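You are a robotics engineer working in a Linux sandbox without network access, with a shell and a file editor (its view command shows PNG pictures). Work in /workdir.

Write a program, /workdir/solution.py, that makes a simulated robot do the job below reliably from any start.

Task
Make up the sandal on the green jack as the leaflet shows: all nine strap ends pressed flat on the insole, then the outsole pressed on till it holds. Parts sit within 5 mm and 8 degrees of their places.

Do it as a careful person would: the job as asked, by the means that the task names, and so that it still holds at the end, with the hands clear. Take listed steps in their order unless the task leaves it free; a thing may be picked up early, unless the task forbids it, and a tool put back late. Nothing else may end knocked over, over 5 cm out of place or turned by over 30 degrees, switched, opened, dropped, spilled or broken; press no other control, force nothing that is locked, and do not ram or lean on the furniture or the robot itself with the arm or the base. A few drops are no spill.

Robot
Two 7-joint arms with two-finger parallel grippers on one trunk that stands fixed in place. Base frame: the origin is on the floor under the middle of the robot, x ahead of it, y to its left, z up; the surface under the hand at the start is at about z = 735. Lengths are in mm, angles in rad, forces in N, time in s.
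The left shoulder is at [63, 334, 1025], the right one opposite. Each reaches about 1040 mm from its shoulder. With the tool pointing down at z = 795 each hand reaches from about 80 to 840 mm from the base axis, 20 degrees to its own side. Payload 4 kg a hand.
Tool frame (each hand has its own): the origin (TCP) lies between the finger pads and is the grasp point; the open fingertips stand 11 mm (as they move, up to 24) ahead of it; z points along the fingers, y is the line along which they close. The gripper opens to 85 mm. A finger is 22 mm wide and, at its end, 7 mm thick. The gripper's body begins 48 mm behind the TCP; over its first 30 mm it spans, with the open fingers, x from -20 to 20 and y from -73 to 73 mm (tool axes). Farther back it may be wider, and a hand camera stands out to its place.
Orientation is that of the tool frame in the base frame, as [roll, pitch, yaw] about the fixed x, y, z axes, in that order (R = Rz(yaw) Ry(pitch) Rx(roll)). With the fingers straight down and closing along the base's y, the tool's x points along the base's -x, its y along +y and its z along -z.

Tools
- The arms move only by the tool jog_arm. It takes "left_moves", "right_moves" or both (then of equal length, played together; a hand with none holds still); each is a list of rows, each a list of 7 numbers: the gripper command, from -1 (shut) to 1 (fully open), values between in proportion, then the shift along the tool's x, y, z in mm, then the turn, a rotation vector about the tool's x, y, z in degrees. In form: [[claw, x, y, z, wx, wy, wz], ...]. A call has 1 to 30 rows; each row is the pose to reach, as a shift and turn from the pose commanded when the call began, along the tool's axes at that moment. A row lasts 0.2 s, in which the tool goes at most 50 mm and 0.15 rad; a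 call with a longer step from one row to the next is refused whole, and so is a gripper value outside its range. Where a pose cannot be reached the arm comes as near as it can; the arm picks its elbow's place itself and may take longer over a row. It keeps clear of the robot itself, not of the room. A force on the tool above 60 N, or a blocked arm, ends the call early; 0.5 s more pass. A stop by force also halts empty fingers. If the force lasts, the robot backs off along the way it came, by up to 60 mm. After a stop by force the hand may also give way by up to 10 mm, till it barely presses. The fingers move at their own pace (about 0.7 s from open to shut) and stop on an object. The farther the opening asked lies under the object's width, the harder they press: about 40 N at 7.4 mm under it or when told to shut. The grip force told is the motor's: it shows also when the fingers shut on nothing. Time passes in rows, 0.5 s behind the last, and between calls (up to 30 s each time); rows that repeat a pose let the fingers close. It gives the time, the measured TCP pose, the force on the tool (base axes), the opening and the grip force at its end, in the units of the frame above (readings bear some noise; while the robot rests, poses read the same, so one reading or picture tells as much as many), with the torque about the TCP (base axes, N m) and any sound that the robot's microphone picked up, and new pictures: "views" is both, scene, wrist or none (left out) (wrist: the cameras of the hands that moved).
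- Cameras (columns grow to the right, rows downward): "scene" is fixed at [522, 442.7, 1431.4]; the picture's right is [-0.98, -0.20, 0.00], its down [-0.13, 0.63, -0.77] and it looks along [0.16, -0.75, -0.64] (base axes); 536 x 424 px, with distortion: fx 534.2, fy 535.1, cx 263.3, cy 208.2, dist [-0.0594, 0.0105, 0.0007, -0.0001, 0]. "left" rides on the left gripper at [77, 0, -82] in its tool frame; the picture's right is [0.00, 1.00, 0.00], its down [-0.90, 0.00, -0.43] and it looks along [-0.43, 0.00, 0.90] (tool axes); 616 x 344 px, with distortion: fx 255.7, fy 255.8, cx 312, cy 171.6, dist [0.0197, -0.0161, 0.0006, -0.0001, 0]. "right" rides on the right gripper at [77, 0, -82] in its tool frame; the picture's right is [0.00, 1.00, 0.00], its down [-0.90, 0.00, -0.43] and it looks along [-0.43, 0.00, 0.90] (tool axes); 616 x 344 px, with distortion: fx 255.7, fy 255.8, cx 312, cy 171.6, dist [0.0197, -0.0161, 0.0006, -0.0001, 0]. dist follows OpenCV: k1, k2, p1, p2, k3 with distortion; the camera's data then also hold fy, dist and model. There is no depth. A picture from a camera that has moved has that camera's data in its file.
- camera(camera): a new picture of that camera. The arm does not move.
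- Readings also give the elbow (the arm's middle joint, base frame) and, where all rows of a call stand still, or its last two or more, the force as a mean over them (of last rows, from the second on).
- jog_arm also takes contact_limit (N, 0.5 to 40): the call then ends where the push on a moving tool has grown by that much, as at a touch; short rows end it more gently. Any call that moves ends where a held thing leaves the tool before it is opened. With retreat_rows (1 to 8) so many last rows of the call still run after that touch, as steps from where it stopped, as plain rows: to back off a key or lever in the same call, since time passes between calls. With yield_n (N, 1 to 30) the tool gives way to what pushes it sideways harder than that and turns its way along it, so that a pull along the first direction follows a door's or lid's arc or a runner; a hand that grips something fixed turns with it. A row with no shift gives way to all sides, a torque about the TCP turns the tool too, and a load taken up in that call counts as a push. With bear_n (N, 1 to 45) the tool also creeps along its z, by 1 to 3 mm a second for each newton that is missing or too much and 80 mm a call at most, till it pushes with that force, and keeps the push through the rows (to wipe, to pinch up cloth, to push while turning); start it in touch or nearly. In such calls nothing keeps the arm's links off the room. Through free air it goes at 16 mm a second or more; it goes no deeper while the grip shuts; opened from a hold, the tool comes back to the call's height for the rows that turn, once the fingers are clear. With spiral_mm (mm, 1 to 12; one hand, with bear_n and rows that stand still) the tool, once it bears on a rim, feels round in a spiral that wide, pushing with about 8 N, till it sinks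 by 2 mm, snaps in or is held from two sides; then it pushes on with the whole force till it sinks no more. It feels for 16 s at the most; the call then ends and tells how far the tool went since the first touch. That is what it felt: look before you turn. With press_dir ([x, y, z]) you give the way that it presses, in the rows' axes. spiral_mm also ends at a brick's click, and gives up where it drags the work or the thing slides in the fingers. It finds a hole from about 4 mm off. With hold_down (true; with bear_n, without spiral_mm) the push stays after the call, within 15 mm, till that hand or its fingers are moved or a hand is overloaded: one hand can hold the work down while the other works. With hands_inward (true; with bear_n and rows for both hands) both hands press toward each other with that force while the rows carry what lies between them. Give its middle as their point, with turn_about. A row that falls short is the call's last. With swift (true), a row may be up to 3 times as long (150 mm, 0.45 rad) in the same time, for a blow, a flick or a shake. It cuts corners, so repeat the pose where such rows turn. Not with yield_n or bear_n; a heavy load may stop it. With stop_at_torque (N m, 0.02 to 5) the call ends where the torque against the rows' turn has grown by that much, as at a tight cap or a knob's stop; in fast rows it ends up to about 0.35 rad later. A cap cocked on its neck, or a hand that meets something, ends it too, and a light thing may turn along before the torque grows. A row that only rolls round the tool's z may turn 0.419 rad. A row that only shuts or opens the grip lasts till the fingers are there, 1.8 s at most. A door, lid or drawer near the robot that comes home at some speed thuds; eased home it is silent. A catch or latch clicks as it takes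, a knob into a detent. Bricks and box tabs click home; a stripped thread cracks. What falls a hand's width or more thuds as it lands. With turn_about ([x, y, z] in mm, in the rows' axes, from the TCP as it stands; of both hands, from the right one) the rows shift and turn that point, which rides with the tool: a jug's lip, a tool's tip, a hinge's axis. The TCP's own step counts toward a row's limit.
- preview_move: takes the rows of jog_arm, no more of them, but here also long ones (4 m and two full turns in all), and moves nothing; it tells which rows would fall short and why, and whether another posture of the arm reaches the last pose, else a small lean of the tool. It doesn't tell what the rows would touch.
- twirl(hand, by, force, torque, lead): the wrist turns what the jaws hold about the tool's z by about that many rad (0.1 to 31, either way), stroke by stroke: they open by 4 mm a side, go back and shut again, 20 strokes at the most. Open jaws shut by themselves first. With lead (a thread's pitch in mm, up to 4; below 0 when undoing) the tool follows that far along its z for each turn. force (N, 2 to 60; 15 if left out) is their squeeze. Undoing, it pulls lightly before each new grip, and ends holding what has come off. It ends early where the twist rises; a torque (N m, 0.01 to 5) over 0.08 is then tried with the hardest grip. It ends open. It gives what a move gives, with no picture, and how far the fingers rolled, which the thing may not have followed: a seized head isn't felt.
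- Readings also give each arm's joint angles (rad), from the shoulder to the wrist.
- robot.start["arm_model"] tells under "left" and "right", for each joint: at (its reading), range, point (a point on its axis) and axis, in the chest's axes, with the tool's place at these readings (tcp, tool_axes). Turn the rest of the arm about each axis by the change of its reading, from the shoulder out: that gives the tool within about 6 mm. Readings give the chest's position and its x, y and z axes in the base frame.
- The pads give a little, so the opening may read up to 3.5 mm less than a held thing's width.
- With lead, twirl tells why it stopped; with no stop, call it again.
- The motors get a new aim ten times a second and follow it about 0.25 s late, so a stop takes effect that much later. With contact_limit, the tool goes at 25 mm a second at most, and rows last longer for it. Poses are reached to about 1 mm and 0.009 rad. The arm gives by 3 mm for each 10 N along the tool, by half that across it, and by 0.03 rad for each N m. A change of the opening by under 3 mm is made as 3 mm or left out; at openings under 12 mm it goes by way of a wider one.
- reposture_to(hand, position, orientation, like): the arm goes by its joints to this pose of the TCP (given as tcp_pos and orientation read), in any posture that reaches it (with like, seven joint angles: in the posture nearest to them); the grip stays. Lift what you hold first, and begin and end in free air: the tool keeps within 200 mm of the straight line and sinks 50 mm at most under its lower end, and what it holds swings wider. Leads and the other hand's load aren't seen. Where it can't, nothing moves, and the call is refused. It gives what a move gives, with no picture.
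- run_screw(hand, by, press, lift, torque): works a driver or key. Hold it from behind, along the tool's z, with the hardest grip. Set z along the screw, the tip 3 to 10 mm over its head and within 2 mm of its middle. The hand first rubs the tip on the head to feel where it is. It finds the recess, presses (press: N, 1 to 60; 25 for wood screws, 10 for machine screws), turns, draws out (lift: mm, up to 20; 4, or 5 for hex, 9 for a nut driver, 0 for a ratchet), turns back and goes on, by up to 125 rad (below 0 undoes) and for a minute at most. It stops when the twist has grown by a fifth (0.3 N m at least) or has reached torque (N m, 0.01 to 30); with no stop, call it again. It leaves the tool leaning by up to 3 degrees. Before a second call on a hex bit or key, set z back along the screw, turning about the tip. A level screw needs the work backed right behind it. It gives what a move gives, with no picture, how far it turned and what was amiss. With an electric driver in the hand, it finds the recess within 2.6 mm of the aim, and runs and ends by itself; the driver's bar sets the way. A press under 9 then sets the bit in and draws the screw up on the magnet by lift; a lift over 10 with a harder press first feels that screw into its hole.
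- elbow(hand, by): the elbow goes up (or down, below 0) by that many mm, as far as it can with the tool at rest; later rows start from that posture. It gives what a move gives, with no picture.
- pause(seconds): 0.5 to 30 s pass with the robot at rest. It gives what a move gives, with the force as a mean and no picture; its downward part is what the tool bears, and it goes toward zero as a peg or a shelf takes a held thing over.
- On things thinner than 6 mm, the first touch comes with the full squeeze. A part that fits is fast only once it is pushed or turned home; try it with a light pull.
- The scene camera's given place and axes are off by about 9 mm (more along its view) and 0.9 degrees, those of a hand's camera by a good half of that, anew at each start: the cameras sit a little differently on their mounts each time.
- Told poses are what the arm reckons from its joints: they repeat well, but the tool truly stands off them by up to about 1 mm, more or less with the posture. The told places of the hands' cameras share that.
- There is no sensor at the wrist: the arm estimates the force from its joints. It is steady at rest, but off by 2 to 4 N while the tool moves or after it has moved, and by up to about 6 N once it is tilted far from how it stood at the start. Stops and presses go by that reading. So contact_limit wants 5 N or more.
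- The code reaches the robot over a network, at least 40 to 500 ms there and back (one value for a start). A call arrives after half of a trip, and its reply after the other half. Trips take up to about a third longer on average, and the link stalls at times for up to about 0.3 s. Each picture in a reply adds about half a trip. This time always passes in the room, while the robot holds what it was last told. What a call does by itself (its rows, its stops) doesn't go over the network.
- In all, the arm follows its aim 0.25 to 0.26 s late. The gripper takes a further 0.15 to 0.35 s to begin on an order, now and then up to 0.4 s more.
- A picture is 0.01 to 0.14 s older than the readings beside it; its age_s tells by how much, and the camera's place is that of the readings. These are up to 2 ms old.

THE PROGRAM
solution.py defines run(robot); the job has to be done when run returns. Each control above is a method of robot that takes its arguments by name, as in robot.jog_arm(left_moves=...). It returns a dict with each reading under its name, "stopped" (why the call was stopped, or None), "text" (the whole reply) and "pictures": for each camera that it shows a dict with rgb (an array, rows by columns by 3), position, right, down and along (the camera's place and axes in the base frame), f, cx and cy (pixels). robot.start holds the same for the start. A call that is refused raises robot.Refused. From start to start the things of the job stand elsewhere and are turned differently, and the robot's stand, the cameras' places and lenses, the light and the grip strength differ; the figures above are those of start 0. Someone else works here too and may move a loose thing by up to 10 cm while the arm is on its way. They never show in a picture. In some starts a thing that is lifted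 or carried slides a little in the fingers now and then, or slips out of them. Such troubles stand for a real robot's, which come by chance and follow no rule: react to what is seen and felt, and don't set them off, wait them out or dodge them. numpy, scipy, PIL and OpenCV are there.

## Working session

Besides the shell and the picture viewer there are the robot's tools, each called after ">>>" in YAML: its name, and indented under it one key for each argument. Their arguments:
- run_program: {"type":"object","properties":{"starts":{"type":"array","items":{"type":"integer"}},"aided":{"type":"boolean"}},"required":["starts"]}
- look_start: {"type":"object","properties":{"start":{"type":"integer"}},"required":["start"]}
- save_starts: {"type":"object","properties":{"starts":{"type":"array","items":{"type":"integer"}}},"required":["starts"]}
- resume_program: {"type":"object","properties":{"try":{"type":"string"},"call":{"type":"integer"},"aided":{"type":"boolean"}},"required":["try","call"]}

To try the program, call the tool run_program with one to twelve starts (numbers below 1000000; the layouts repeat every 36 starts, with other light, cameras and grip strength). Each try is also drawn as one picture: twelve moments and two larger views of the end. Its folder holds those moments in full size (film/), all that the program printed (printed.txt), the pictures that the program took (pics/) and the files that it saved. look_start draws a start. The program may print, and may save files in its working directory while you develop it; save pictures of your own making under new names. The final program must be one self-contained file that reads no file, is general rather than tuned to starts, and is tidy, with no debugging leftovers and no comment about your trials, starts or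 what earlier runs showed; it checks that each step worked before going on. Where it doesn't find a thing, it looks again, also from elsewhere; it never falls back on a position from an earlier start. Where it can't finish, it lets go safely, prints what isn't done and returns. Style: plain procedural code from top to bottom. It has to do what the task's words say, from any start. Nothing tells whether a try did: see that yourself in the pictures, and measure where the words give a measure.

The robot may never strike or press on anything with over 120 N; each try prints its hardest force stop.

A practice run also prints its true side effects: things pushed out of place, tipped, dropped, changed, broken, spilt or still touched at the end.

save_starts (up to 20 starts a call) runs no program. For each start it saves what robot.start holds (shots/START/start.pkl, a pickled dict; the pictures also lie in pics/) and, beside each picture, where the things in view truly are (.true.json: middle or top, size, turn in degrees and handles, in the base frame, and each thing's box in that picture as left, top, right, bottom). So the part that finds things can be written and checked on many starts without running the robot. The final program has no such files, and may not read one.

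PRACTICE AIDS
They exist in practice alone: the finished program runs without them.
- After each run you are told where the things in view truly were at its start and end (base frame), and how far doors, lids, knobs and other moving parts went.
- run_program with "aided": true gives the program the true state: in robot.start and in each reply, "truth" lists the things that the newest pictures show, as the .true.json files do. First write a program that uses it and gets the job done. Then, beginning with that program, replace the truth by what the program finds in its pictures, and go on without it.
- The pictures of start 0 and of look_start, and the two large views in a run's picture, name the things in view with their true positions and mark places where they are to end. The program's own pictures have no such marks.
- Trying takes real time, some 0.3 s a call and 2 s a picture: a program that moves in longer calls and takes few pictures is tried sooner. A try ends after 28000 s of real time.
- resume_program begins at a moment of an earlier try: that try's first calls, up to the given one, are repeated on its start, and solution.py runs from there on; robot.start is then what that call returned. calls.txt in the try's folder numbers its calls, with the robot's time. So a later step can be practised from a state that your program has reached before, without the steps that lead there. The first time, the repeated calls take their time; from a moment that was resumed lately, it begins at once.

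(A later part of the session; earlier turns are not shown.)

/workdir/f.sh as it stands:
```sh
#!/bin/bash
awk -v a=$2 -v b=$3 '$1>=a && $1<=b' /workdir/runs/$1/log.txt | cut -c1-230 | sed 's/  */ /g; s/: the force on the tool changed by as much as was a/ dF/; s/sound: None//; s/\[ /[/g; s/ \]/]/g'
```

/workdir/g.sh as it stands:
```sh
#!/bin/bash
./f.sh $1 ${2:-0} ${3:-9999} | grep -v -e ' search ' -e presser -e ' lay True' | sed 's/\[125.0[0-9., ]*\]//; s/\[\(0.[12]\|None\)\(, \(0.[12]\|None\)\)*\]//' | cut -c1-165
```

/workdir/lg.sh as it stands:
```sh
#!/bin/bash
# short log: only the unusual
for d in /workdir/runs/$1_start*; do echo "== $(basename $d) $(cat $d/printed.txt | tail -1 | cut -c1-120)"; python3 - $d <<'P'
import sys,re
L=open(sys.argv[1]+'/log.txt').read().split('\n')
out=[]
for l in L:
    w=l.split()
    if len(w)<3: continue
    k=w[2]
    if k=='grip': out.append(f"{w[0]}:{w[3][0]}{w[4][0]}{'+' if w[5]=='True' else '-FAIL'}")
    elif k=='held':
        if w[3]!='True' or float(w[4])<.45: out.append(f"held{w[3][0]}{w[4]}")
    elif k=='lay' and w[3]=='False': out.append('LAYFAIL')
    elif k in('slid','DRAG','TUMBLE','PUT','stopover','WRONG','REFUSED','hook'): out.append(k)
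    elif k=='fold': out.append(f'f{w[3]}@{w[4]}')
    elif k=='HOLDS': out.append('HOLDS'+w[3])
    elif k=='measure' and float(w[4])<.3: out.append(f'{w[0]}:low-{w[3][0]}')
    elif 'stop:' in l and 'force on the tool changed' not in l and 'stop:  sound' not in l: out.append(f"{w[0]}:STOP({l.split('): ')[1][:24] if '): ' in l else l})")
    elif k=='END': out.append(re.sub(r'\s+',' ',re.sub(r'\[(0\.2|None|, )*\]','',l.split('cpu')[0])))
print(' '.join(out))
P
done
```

```bash
cd /workdir && ./lg.sh 050; ./g.sh 050_start3024 50 260 | cut -c1-190 | head -90
```

```text
== 050_start3024 The sandal is made up.
stopover 60:ur+ 93:lr+ 127:ir+ 154:ir+ slid 171:ir+ slid 260:ir+ slid 277:ir+ slid stopover 304:or+ 306:STOP(the held thing left the ) PUT 316:low-o stopover 330:or+ stopover 362:or+ 398:or-FAIL 405:low-o 418:or+ heldT0.41 457:or+ HOLDSTrue 466 847s END u[ 7. -3.7 84.7 -1.2] l[ 5.7 -0.9 81.7 -0.2] i[ 5.7 -0.9 115.7 -1.2] o[ 5.7 -0.9 125.7 -0.2] 
== 050_start3028 The sandal is made up.
stopover stopover 59:ol+ heldT0.44 100:ul+ 135:lr+ 169:ir+ 197:ir+ slid 287:ir+ slid 316:ol+ 345:STOP(the arm was blocked; the) 358:ol+ HOLDSTrue 367 697s END u[ 8.1 -3. 84.7 -0.2] l[ 6.2 0.1 81.7 -0.2] i[ 6.2 0.1 115.7 0.8] o[ 6.2 0.1 125.7 0.8] 
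53 139s measure upper 0.62 rel [-104. 166.4 35.1 -0.6 0. -151.6] err [-0.4 -2.5 0. -0.6 0.1 -0.] tilt 0
60 152s grip upper right True score 0.65 gap 13.9 49.0 roll 0 pitch -40 yaw -90 flip 1 cost 1.9
64 158s held True 0.55 gap 13.9 rel [-103.3 165. 215.6 -0.3 0.1 -152.] err [-0.4 -0.7 0.3 -0.4 0. 0.2] tilt 0
67 167s held True 0.58 gap 13.9 rel [7.5 -1.4 215.9 0.6 0.3 0.2] err [-0.7 2. 1.3 0.3 0.9 0.4] tilt 0
70 170s held True 0.59 gap 13.9 rel [6.9 -1.2 119.9 0.1 -0.1 0.3] err [-0.2 2.4 1.3 0.4 0.5 0.5] tilt 1
73 174s place/bring/carry_out/lay right stop: row 6 (right hand) dF  F [-0.6, 1.4, 1.5] at [630.1, -247.8, 852.4] gap 13.9
82 192s measure upper 0.61 rel [5.6 -2.3 84.9 0.3 0.5 -0.1] err [-0.6 2.8 -0.2 0.2 0.5 0.3] tilt 0
82 192s PLACED upper u[6.2 -5.1 85.1 -0.4] 
88 202s measure last 0.70 rel [-103.8 -140. 51.1 0.5 0.1 -32.1] err [-1.6 2. -0.6 0.5 0.1 0.1] tilt 0
93 213s grip last right True score 0.52 gap 45.5 48.1 roll 0 pitch 0 yaw -0 flip 0 cost 0.3
97 218s held True 0.58 gap 45.5 rel [-103.9 -141.1 212.6 0.4 -1.2 -32.1] err [0.4 1. -0.1 0.4 -1.2 1.1] tilt 0
99 221s held True 0.56 gap 45.2 rel [6.3 1. 208.6 0. 3.1 0.7] err [-0.3 0.7 -0.1 0. 3.1 -0.] tilt 6
102 224s held True 0.59 gap 45.2 rel [6.6 -0.4 115.9 0.1 1.8 0.8] err [0.8 1.4 -0.8 0.1 1.8 0.] tilt 3
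107 230s place/bring/carry_out/lay right stop: row 6 (right hand) dF  F [-0.4, -0.5, -1.6] at [608.2, -205.7, 850.2] gap 44.9
116 245s measure last 0.63 rel [5. 0.9 82.1 0.9 0.8 -0.1] err [0.1 2.8 -0.6 0.9 0.8 0.1] tilt 0
116 245s measure upper 0.61 rel [5.5 -2. 84.7 0.3 0.9 -0.3] err [-0.8 2.5 -0.5 0.4 1. 0.2] tilt 0
116 245s PLACED last u[6.3 -4.6 85.1 -0.6] l[4.9 -2. 82.7 -0.2] 
122 255s measure insole 0.87 rel [116.4 -103.9 14.6 -0.8 0.4 -117.1] err [-2.7 -2.1 -0.1 -0.8 0.4 0.1] tilt 0
127 268s grip insole right True score 0.75 gap 43.2 48.0 roll 0 pitch 10 yaw -0 flip 0 cost -0.0
131 273s held True 0.70 gap 43.2 rel [102.9 -105.8 183.5 -0.2 0.7 -116.1] err [-2.2 -0. -0.2 -0.2 0.7 0.1] tilt 0
133 278s held True 0.72 gap 43.2 rel [5.5 -0.1 181.8 0.3 0.2 -0.7] err [-0.4 1.8 -0.9 0.3 0.2 0.6] tilt 1
136 282s held True 0.72 gap 43.2 rel [6.3 -1.4 150.4 0.6 -0.2 -0.1] err [-0.6 1.4 -1.3 0.6 -0.2 0.1] tilt 1
139 285s place/bring/carry_out/lay right stop: row 6 (right hand) dF  F [-0.5, -1.1, 0.7] at [612.0, -205.4, 868.5] gap 43.2
147 300s measure insole 0.85 rel [5. 0.9 115.3 1.4 0.1 -0.4] err [-0.9 2.7 -0.4 1.4 0.1 0.8] tilt 0
154 311s grip insole right True score 0.75 gap 43.6 48.4 roll 0 pitch 0 yaw -0 flip 0 cost -0.1
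155 311s held True 0.73 gap 43.6 rel [5.9 0.4 114.8 1. 0.3 -0.8] err [-0. 2.2 -0.9 1. 0.3 0.5] tilt 0
156 313s slid
164 326s measure insole 0.85 rel [5.3 0.9 115.3 1.1 0.2 -1.] err [-0.6 2.7 -0.4 1.1 0.2 0.3] tilt 0
171 338s grip insole right True score 0.76 gap 43.6 47.6 roll 0 pitch 0 yaw -0 flip 0 cost 0.5
172 338s held True 0.74 gap 43.6 rel [5.6 -0. 114.9 1. 0.4 -1.2] err [-0.3 1.8 -0.8 1. 0.4 0.] tilt 0
174 341s slid
182 353s measure insole 0.85 rel [5.5 0.7 115.4 1.1 0.1 -0.4] err [-0.5 2.6 -0.3 1.1 0.1 0.8] tilt 0
182 353s PLACED insole u[6.2 -4.5 85.1 -0.5] l[4.9 -2. 81.7 -0.2] i[5.8 -1.9 115.7 -1.2] 
249 459s FOLDED u[7. -4. 85.1 -0.7] l[5.8 -1.9 81.7 -0.2] i[3. -3.1 115.7 -0.2] 
255 468s measure insole 0.63 rel [3.1 -0.1 115.9 1.8 -0. -0.] err [0.1 3.1 0.2 1.8 -0. 0.2] tilt 0
255 468s measure insole 0.64 rel [3. -0.1 115.9 1.7 -0. -0.1] err [0.1 3.1 0.2 1.7 -0. 0.2] tilt 0
260 479s grip insole right True score 0.66 gap 43.6 48.3 roll 0 pitch 0 yaw -0 flip 0 cost -1.2
```

View /workdir/runs/050_start3024/film.png

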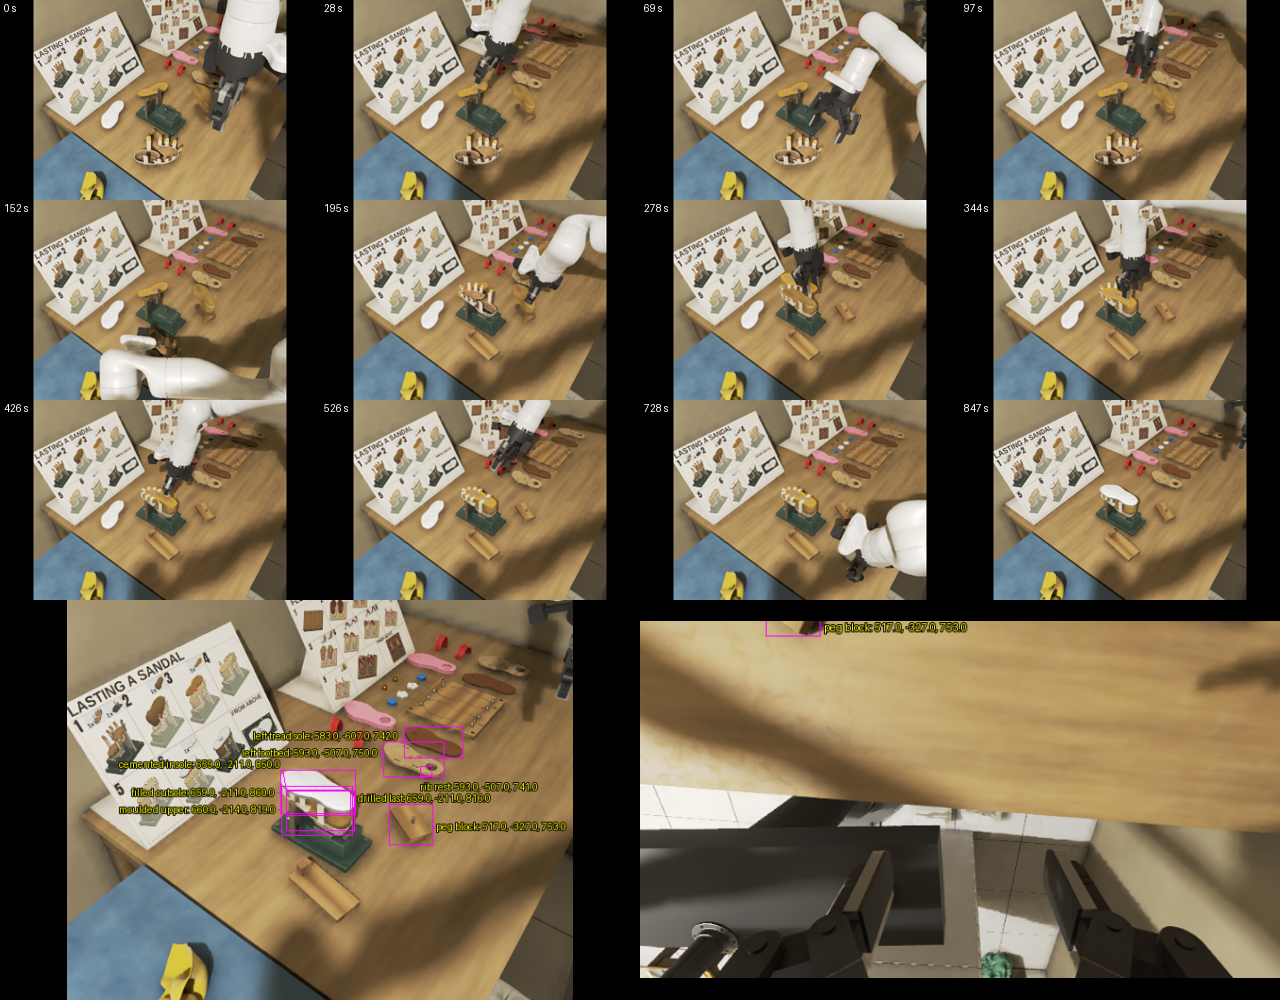

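```bash
cd /workdir && ./f.sh 050_start3024 290 440 | cut -c1-200
```

```text
293 529s measure insole 0.71 rel [5.4 1.8 115.4 1. 0.4 -0.3] err [-0.4 2.7 -0.3 1. 0.4 -0.1] tilt 0
299 538s measure outsole 0.92 rel [161. 98.3 8.2 2.5 -0.9 108.2] err [3.1 -0.1 0.5 2.5 -0.9 0.4] tilt 0
299 538s stopover right (array([390. , -103. , 746.1, 0. , 0. , 0.]), 'roll 6 pitch -30 yaw -18 flip 0 cost 14.3')
304 553s grip outsole right True score 0.83 gap 43.6 14.2 roll 6 pitch -30 yaw -18 flip 0 cost 7.3
306 555s bond/place/bring/carry_out/lift/hover/travel right stop: row 4 (right hand): the held thing left the tool; the commanded pose  F [-0.8, 0.4, -0.6] at [792.8, -150.0, 946.5] gap 39.9
309 562s PUT BACK
316 573s measure outsole 0.03 rel [129.9 91.8 11.5 -28.5 -3.9 108.4] err [-9.2 75.8 3.8 -28.5 -3.9 15.6] tilt 180
316 573s search outsole 0.65 [867.6 -122.6 743.2 -179.5 -1.2 87.3] err [3.4 0.6 1.2 -179.5 -1.2 0.3] tilt 180
316 573s measure outsole 0.65 rel [204.4 108. 8.9 -179.5 -1.2 93.1] err [3.4 0.6 1.2 -179.5 -1.2 0.3] tilt 180
322 583s measure outsole 0.75 rel [204.8 107.8 9. -179.2 -1.2 92.8] err [3.1 0.2 1.3 -179.2 -1.2 0.1] tilt 180
322 583s stopover right (array([444. , -127. , 745.9, -180. , 0. , -70.]), 'roll -6 pitch -40 yaw 18 flip 0 cost 47.5')
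328 594s bond/place/bring/carry_out/grip right stop: row 8 (right hand) dF  F [-1.1, 1.1, 1.2] at [861.5, -145.0, 763.0] gap 82.5
330 600s grip outsole right True score 0.80 gap 43.6 12.9 roll -6 pitch -40 yaw 18 flip 0 cost 47.5
334 604s held True 0.53 gap 43.6 rel [206.8 114. 156.7 -179.8 -1. 81.6] err [1. 0.7 2. -179.8 -1. -0.2] tilt 179
336 612s held True 0.52 gap 43.6 rel [-216.4 60.5 156.1 179.9 0.5 -64.2] err [-2.2 0.9 0.4 179.9 0.5 0.1] tilt 179
339 616s held True 0.48 gap 43.2 rel [-216.9 61.4 48.3 180. -0.2 -64.7] err [-2.3 0.5 1.7 180. -0.2 -0.4] tilt 179
342 620s held True 0.50 gap 43.2 rel [-216.7 61.7 19.8 -179.9 0.3 -64.2] err [-2.4 0.9 2.1 -179.9 0.3 -0.] tilt 179
346 624s bond/place/bring/carry_out/lay right stop: row 6 (right hand) dF  F [0.2, 0.9, 1.2] at [437.9, -98.9, 762.4] gap 43.6
346 626s lay True
355 642s measure outsole 0.74 rel [-216.8 61. 8.7 -178.6 0.5 -64.2] err [-3.1 -0.1 1. -178.6 0.5 0.] tilt 180
355 642s stopover right (array([444. , -127. , 804.6, -0. , 60. , -70.]), 'roll -0 pitch 40 yaw -6 flip 1 cost 8.8')
362 658s grip outsole right True score 0.70 gap 43.6 13.3 roll -0 pitch 40 yaw -6 flip 1 cost 8.8
366 663s held True 0.47 gap 43.2 rel [-218.5 61. 155.7 179.8 -1.5 -63.3] err [-5.8 -1. 0. 179.8 -1.5 0.9] tilt 178
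369 673s held True 0.51 gap 43.2 rel [-215.1 61.3 230.5 1.9 60.4 -62.2] err [-2.7 1.6 3.8 1.9 60.4 1.1] tilt 59
372 677s held True 0.53 gap 43.2 rel [-215.4 61.2 104.4 1.8 60.6 -62.1] err [-1.4 1.8 1.7 1.8 60.6 3.1] tilt 58
377 683s held True 0.53 gap 43.2 rel [-219.2 61.7 79.2 -3.8 59.3 -69.1] err [-2.9 0.3 3.5 -3.8 59.3 -1.9] tilt 58
381 687s bond/place/bring/carry_out/lay right stop: row 7 (right hand) dF  F [0.7, 0.4, 1.0] at [434.3, -98.4, 817.8] gap 43.2
381 689s lay True
390 705s measure outsole 0.30 rel [-219.5 64. 66. 10.8 59.2 -72.1] err [24.3 3.4 58.3 10.8 59.2 -15.9] tilt 0
390 705s search outsole 0.92 [426. -100.6 742.5 0.6 0.7 -61.2] err [-3.5 0.7 0.5 0.6 0.7 0.8] tilt 0
390 705s measure outsole 0.92 rel [-237.2 85.6 8.2 0.7 0.7 -55.5] err [-3.5 0.7 0.5 0.7 0.7 0.8] tilt 0
396 717s measure outsole 0.92 rel [-237. 85.6 7.9 0.6 0.6 -55.5] err [-3.4 0.8 0.2 0.6 0.6 0.7] tilt 0
398 722s grip outsole right False score 0.00 gap 74.2 0.1 roll -0 pitch -10 yaw -0 flip 0 cost -2.0
405 735s measure outsole 0.02 rel [-235.9 85.2 10.1 -3.6 2.5 -56.5] err [-94.9 30.9 2.4 -3.6 2.5 1.8] tilt 0
405 735s search outsole 0.92 [441.1 -196.2 741.8 0.6 0.6 -63.4] err [-3.4 1.8 -0.2 0.6 0.6 0.6] tilt 0
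405 735s measure outsole 0.92 rel [-212.5 -8. 7.5 0.6 0.6 -57.6] err [-3.4 1.8 -0.2 0.6 0.6 0.6] tilt 0
411 747s measure outsole 0.92 rel [-212.6 -8.6 7.6 0.7 0.7 -57.6] err [-2.9 1.4 -0. 0.7 0.7 0.6] tilt 0
418 760s grip outsole right True score 0.76 gap 43.6 11.4 roll 0 pitch 10 yaw -0 flip 0 cost -0.3
422 765s held True 0.41 gap 43.6 rel [-211.7 -10.4 189.3 0.1 1.5 -57.5] err [0. 0.7 1.6 0.1 1.5 0.7] tilt 0
424 769s held True 0.68 gap 43.6 rel [5.3 1. 187.3 0.2 -2. -1.] err [0.5 2. 1.6 0.2 -2. 0.2] tilt 1
426 772s held True 0.71 gap 43.6 rel [5.2 0.5 160.7 -0. -0.4 -0.4] err [0.5 1.5 2. -0. -0.4 -0.2] tilt 1
429 775s held True 0.72 gap 56.8 rel [6.1 1.3 132.3 0.2 2.4 0.4] err [0.3 2.1 -0.4 0.2 2.4 0.6] tilt 1
432 777s bond/place/bring/carry_out/lay right stop: row 7 (right hand) dF  F [-2.2, 1.0, 1.0] at [636.4, -207.9, 877.0] gap 57.1
432 779s lay True
440 792s measure outsole 0.88 rel [4.3 1.3 126.4 1.1 0. -0.4] err [-0.6 3.3 -0.3 1.1 0. -0.1] tilt 0
440 792s PLACED outsole u[6.1 -3.8 85.1 -0.4] l[5.8 -1.9 81.7 -0.2] i[4.9 -2. 115.7 -0.2] o[4.9 -2. 126.7 -0.2] [0.2, 0.2, 0.2, 0.2, None, 0.2, 0.2, 0.2, 0.2]
440 792s presser right [180. -15. 12.3]
```

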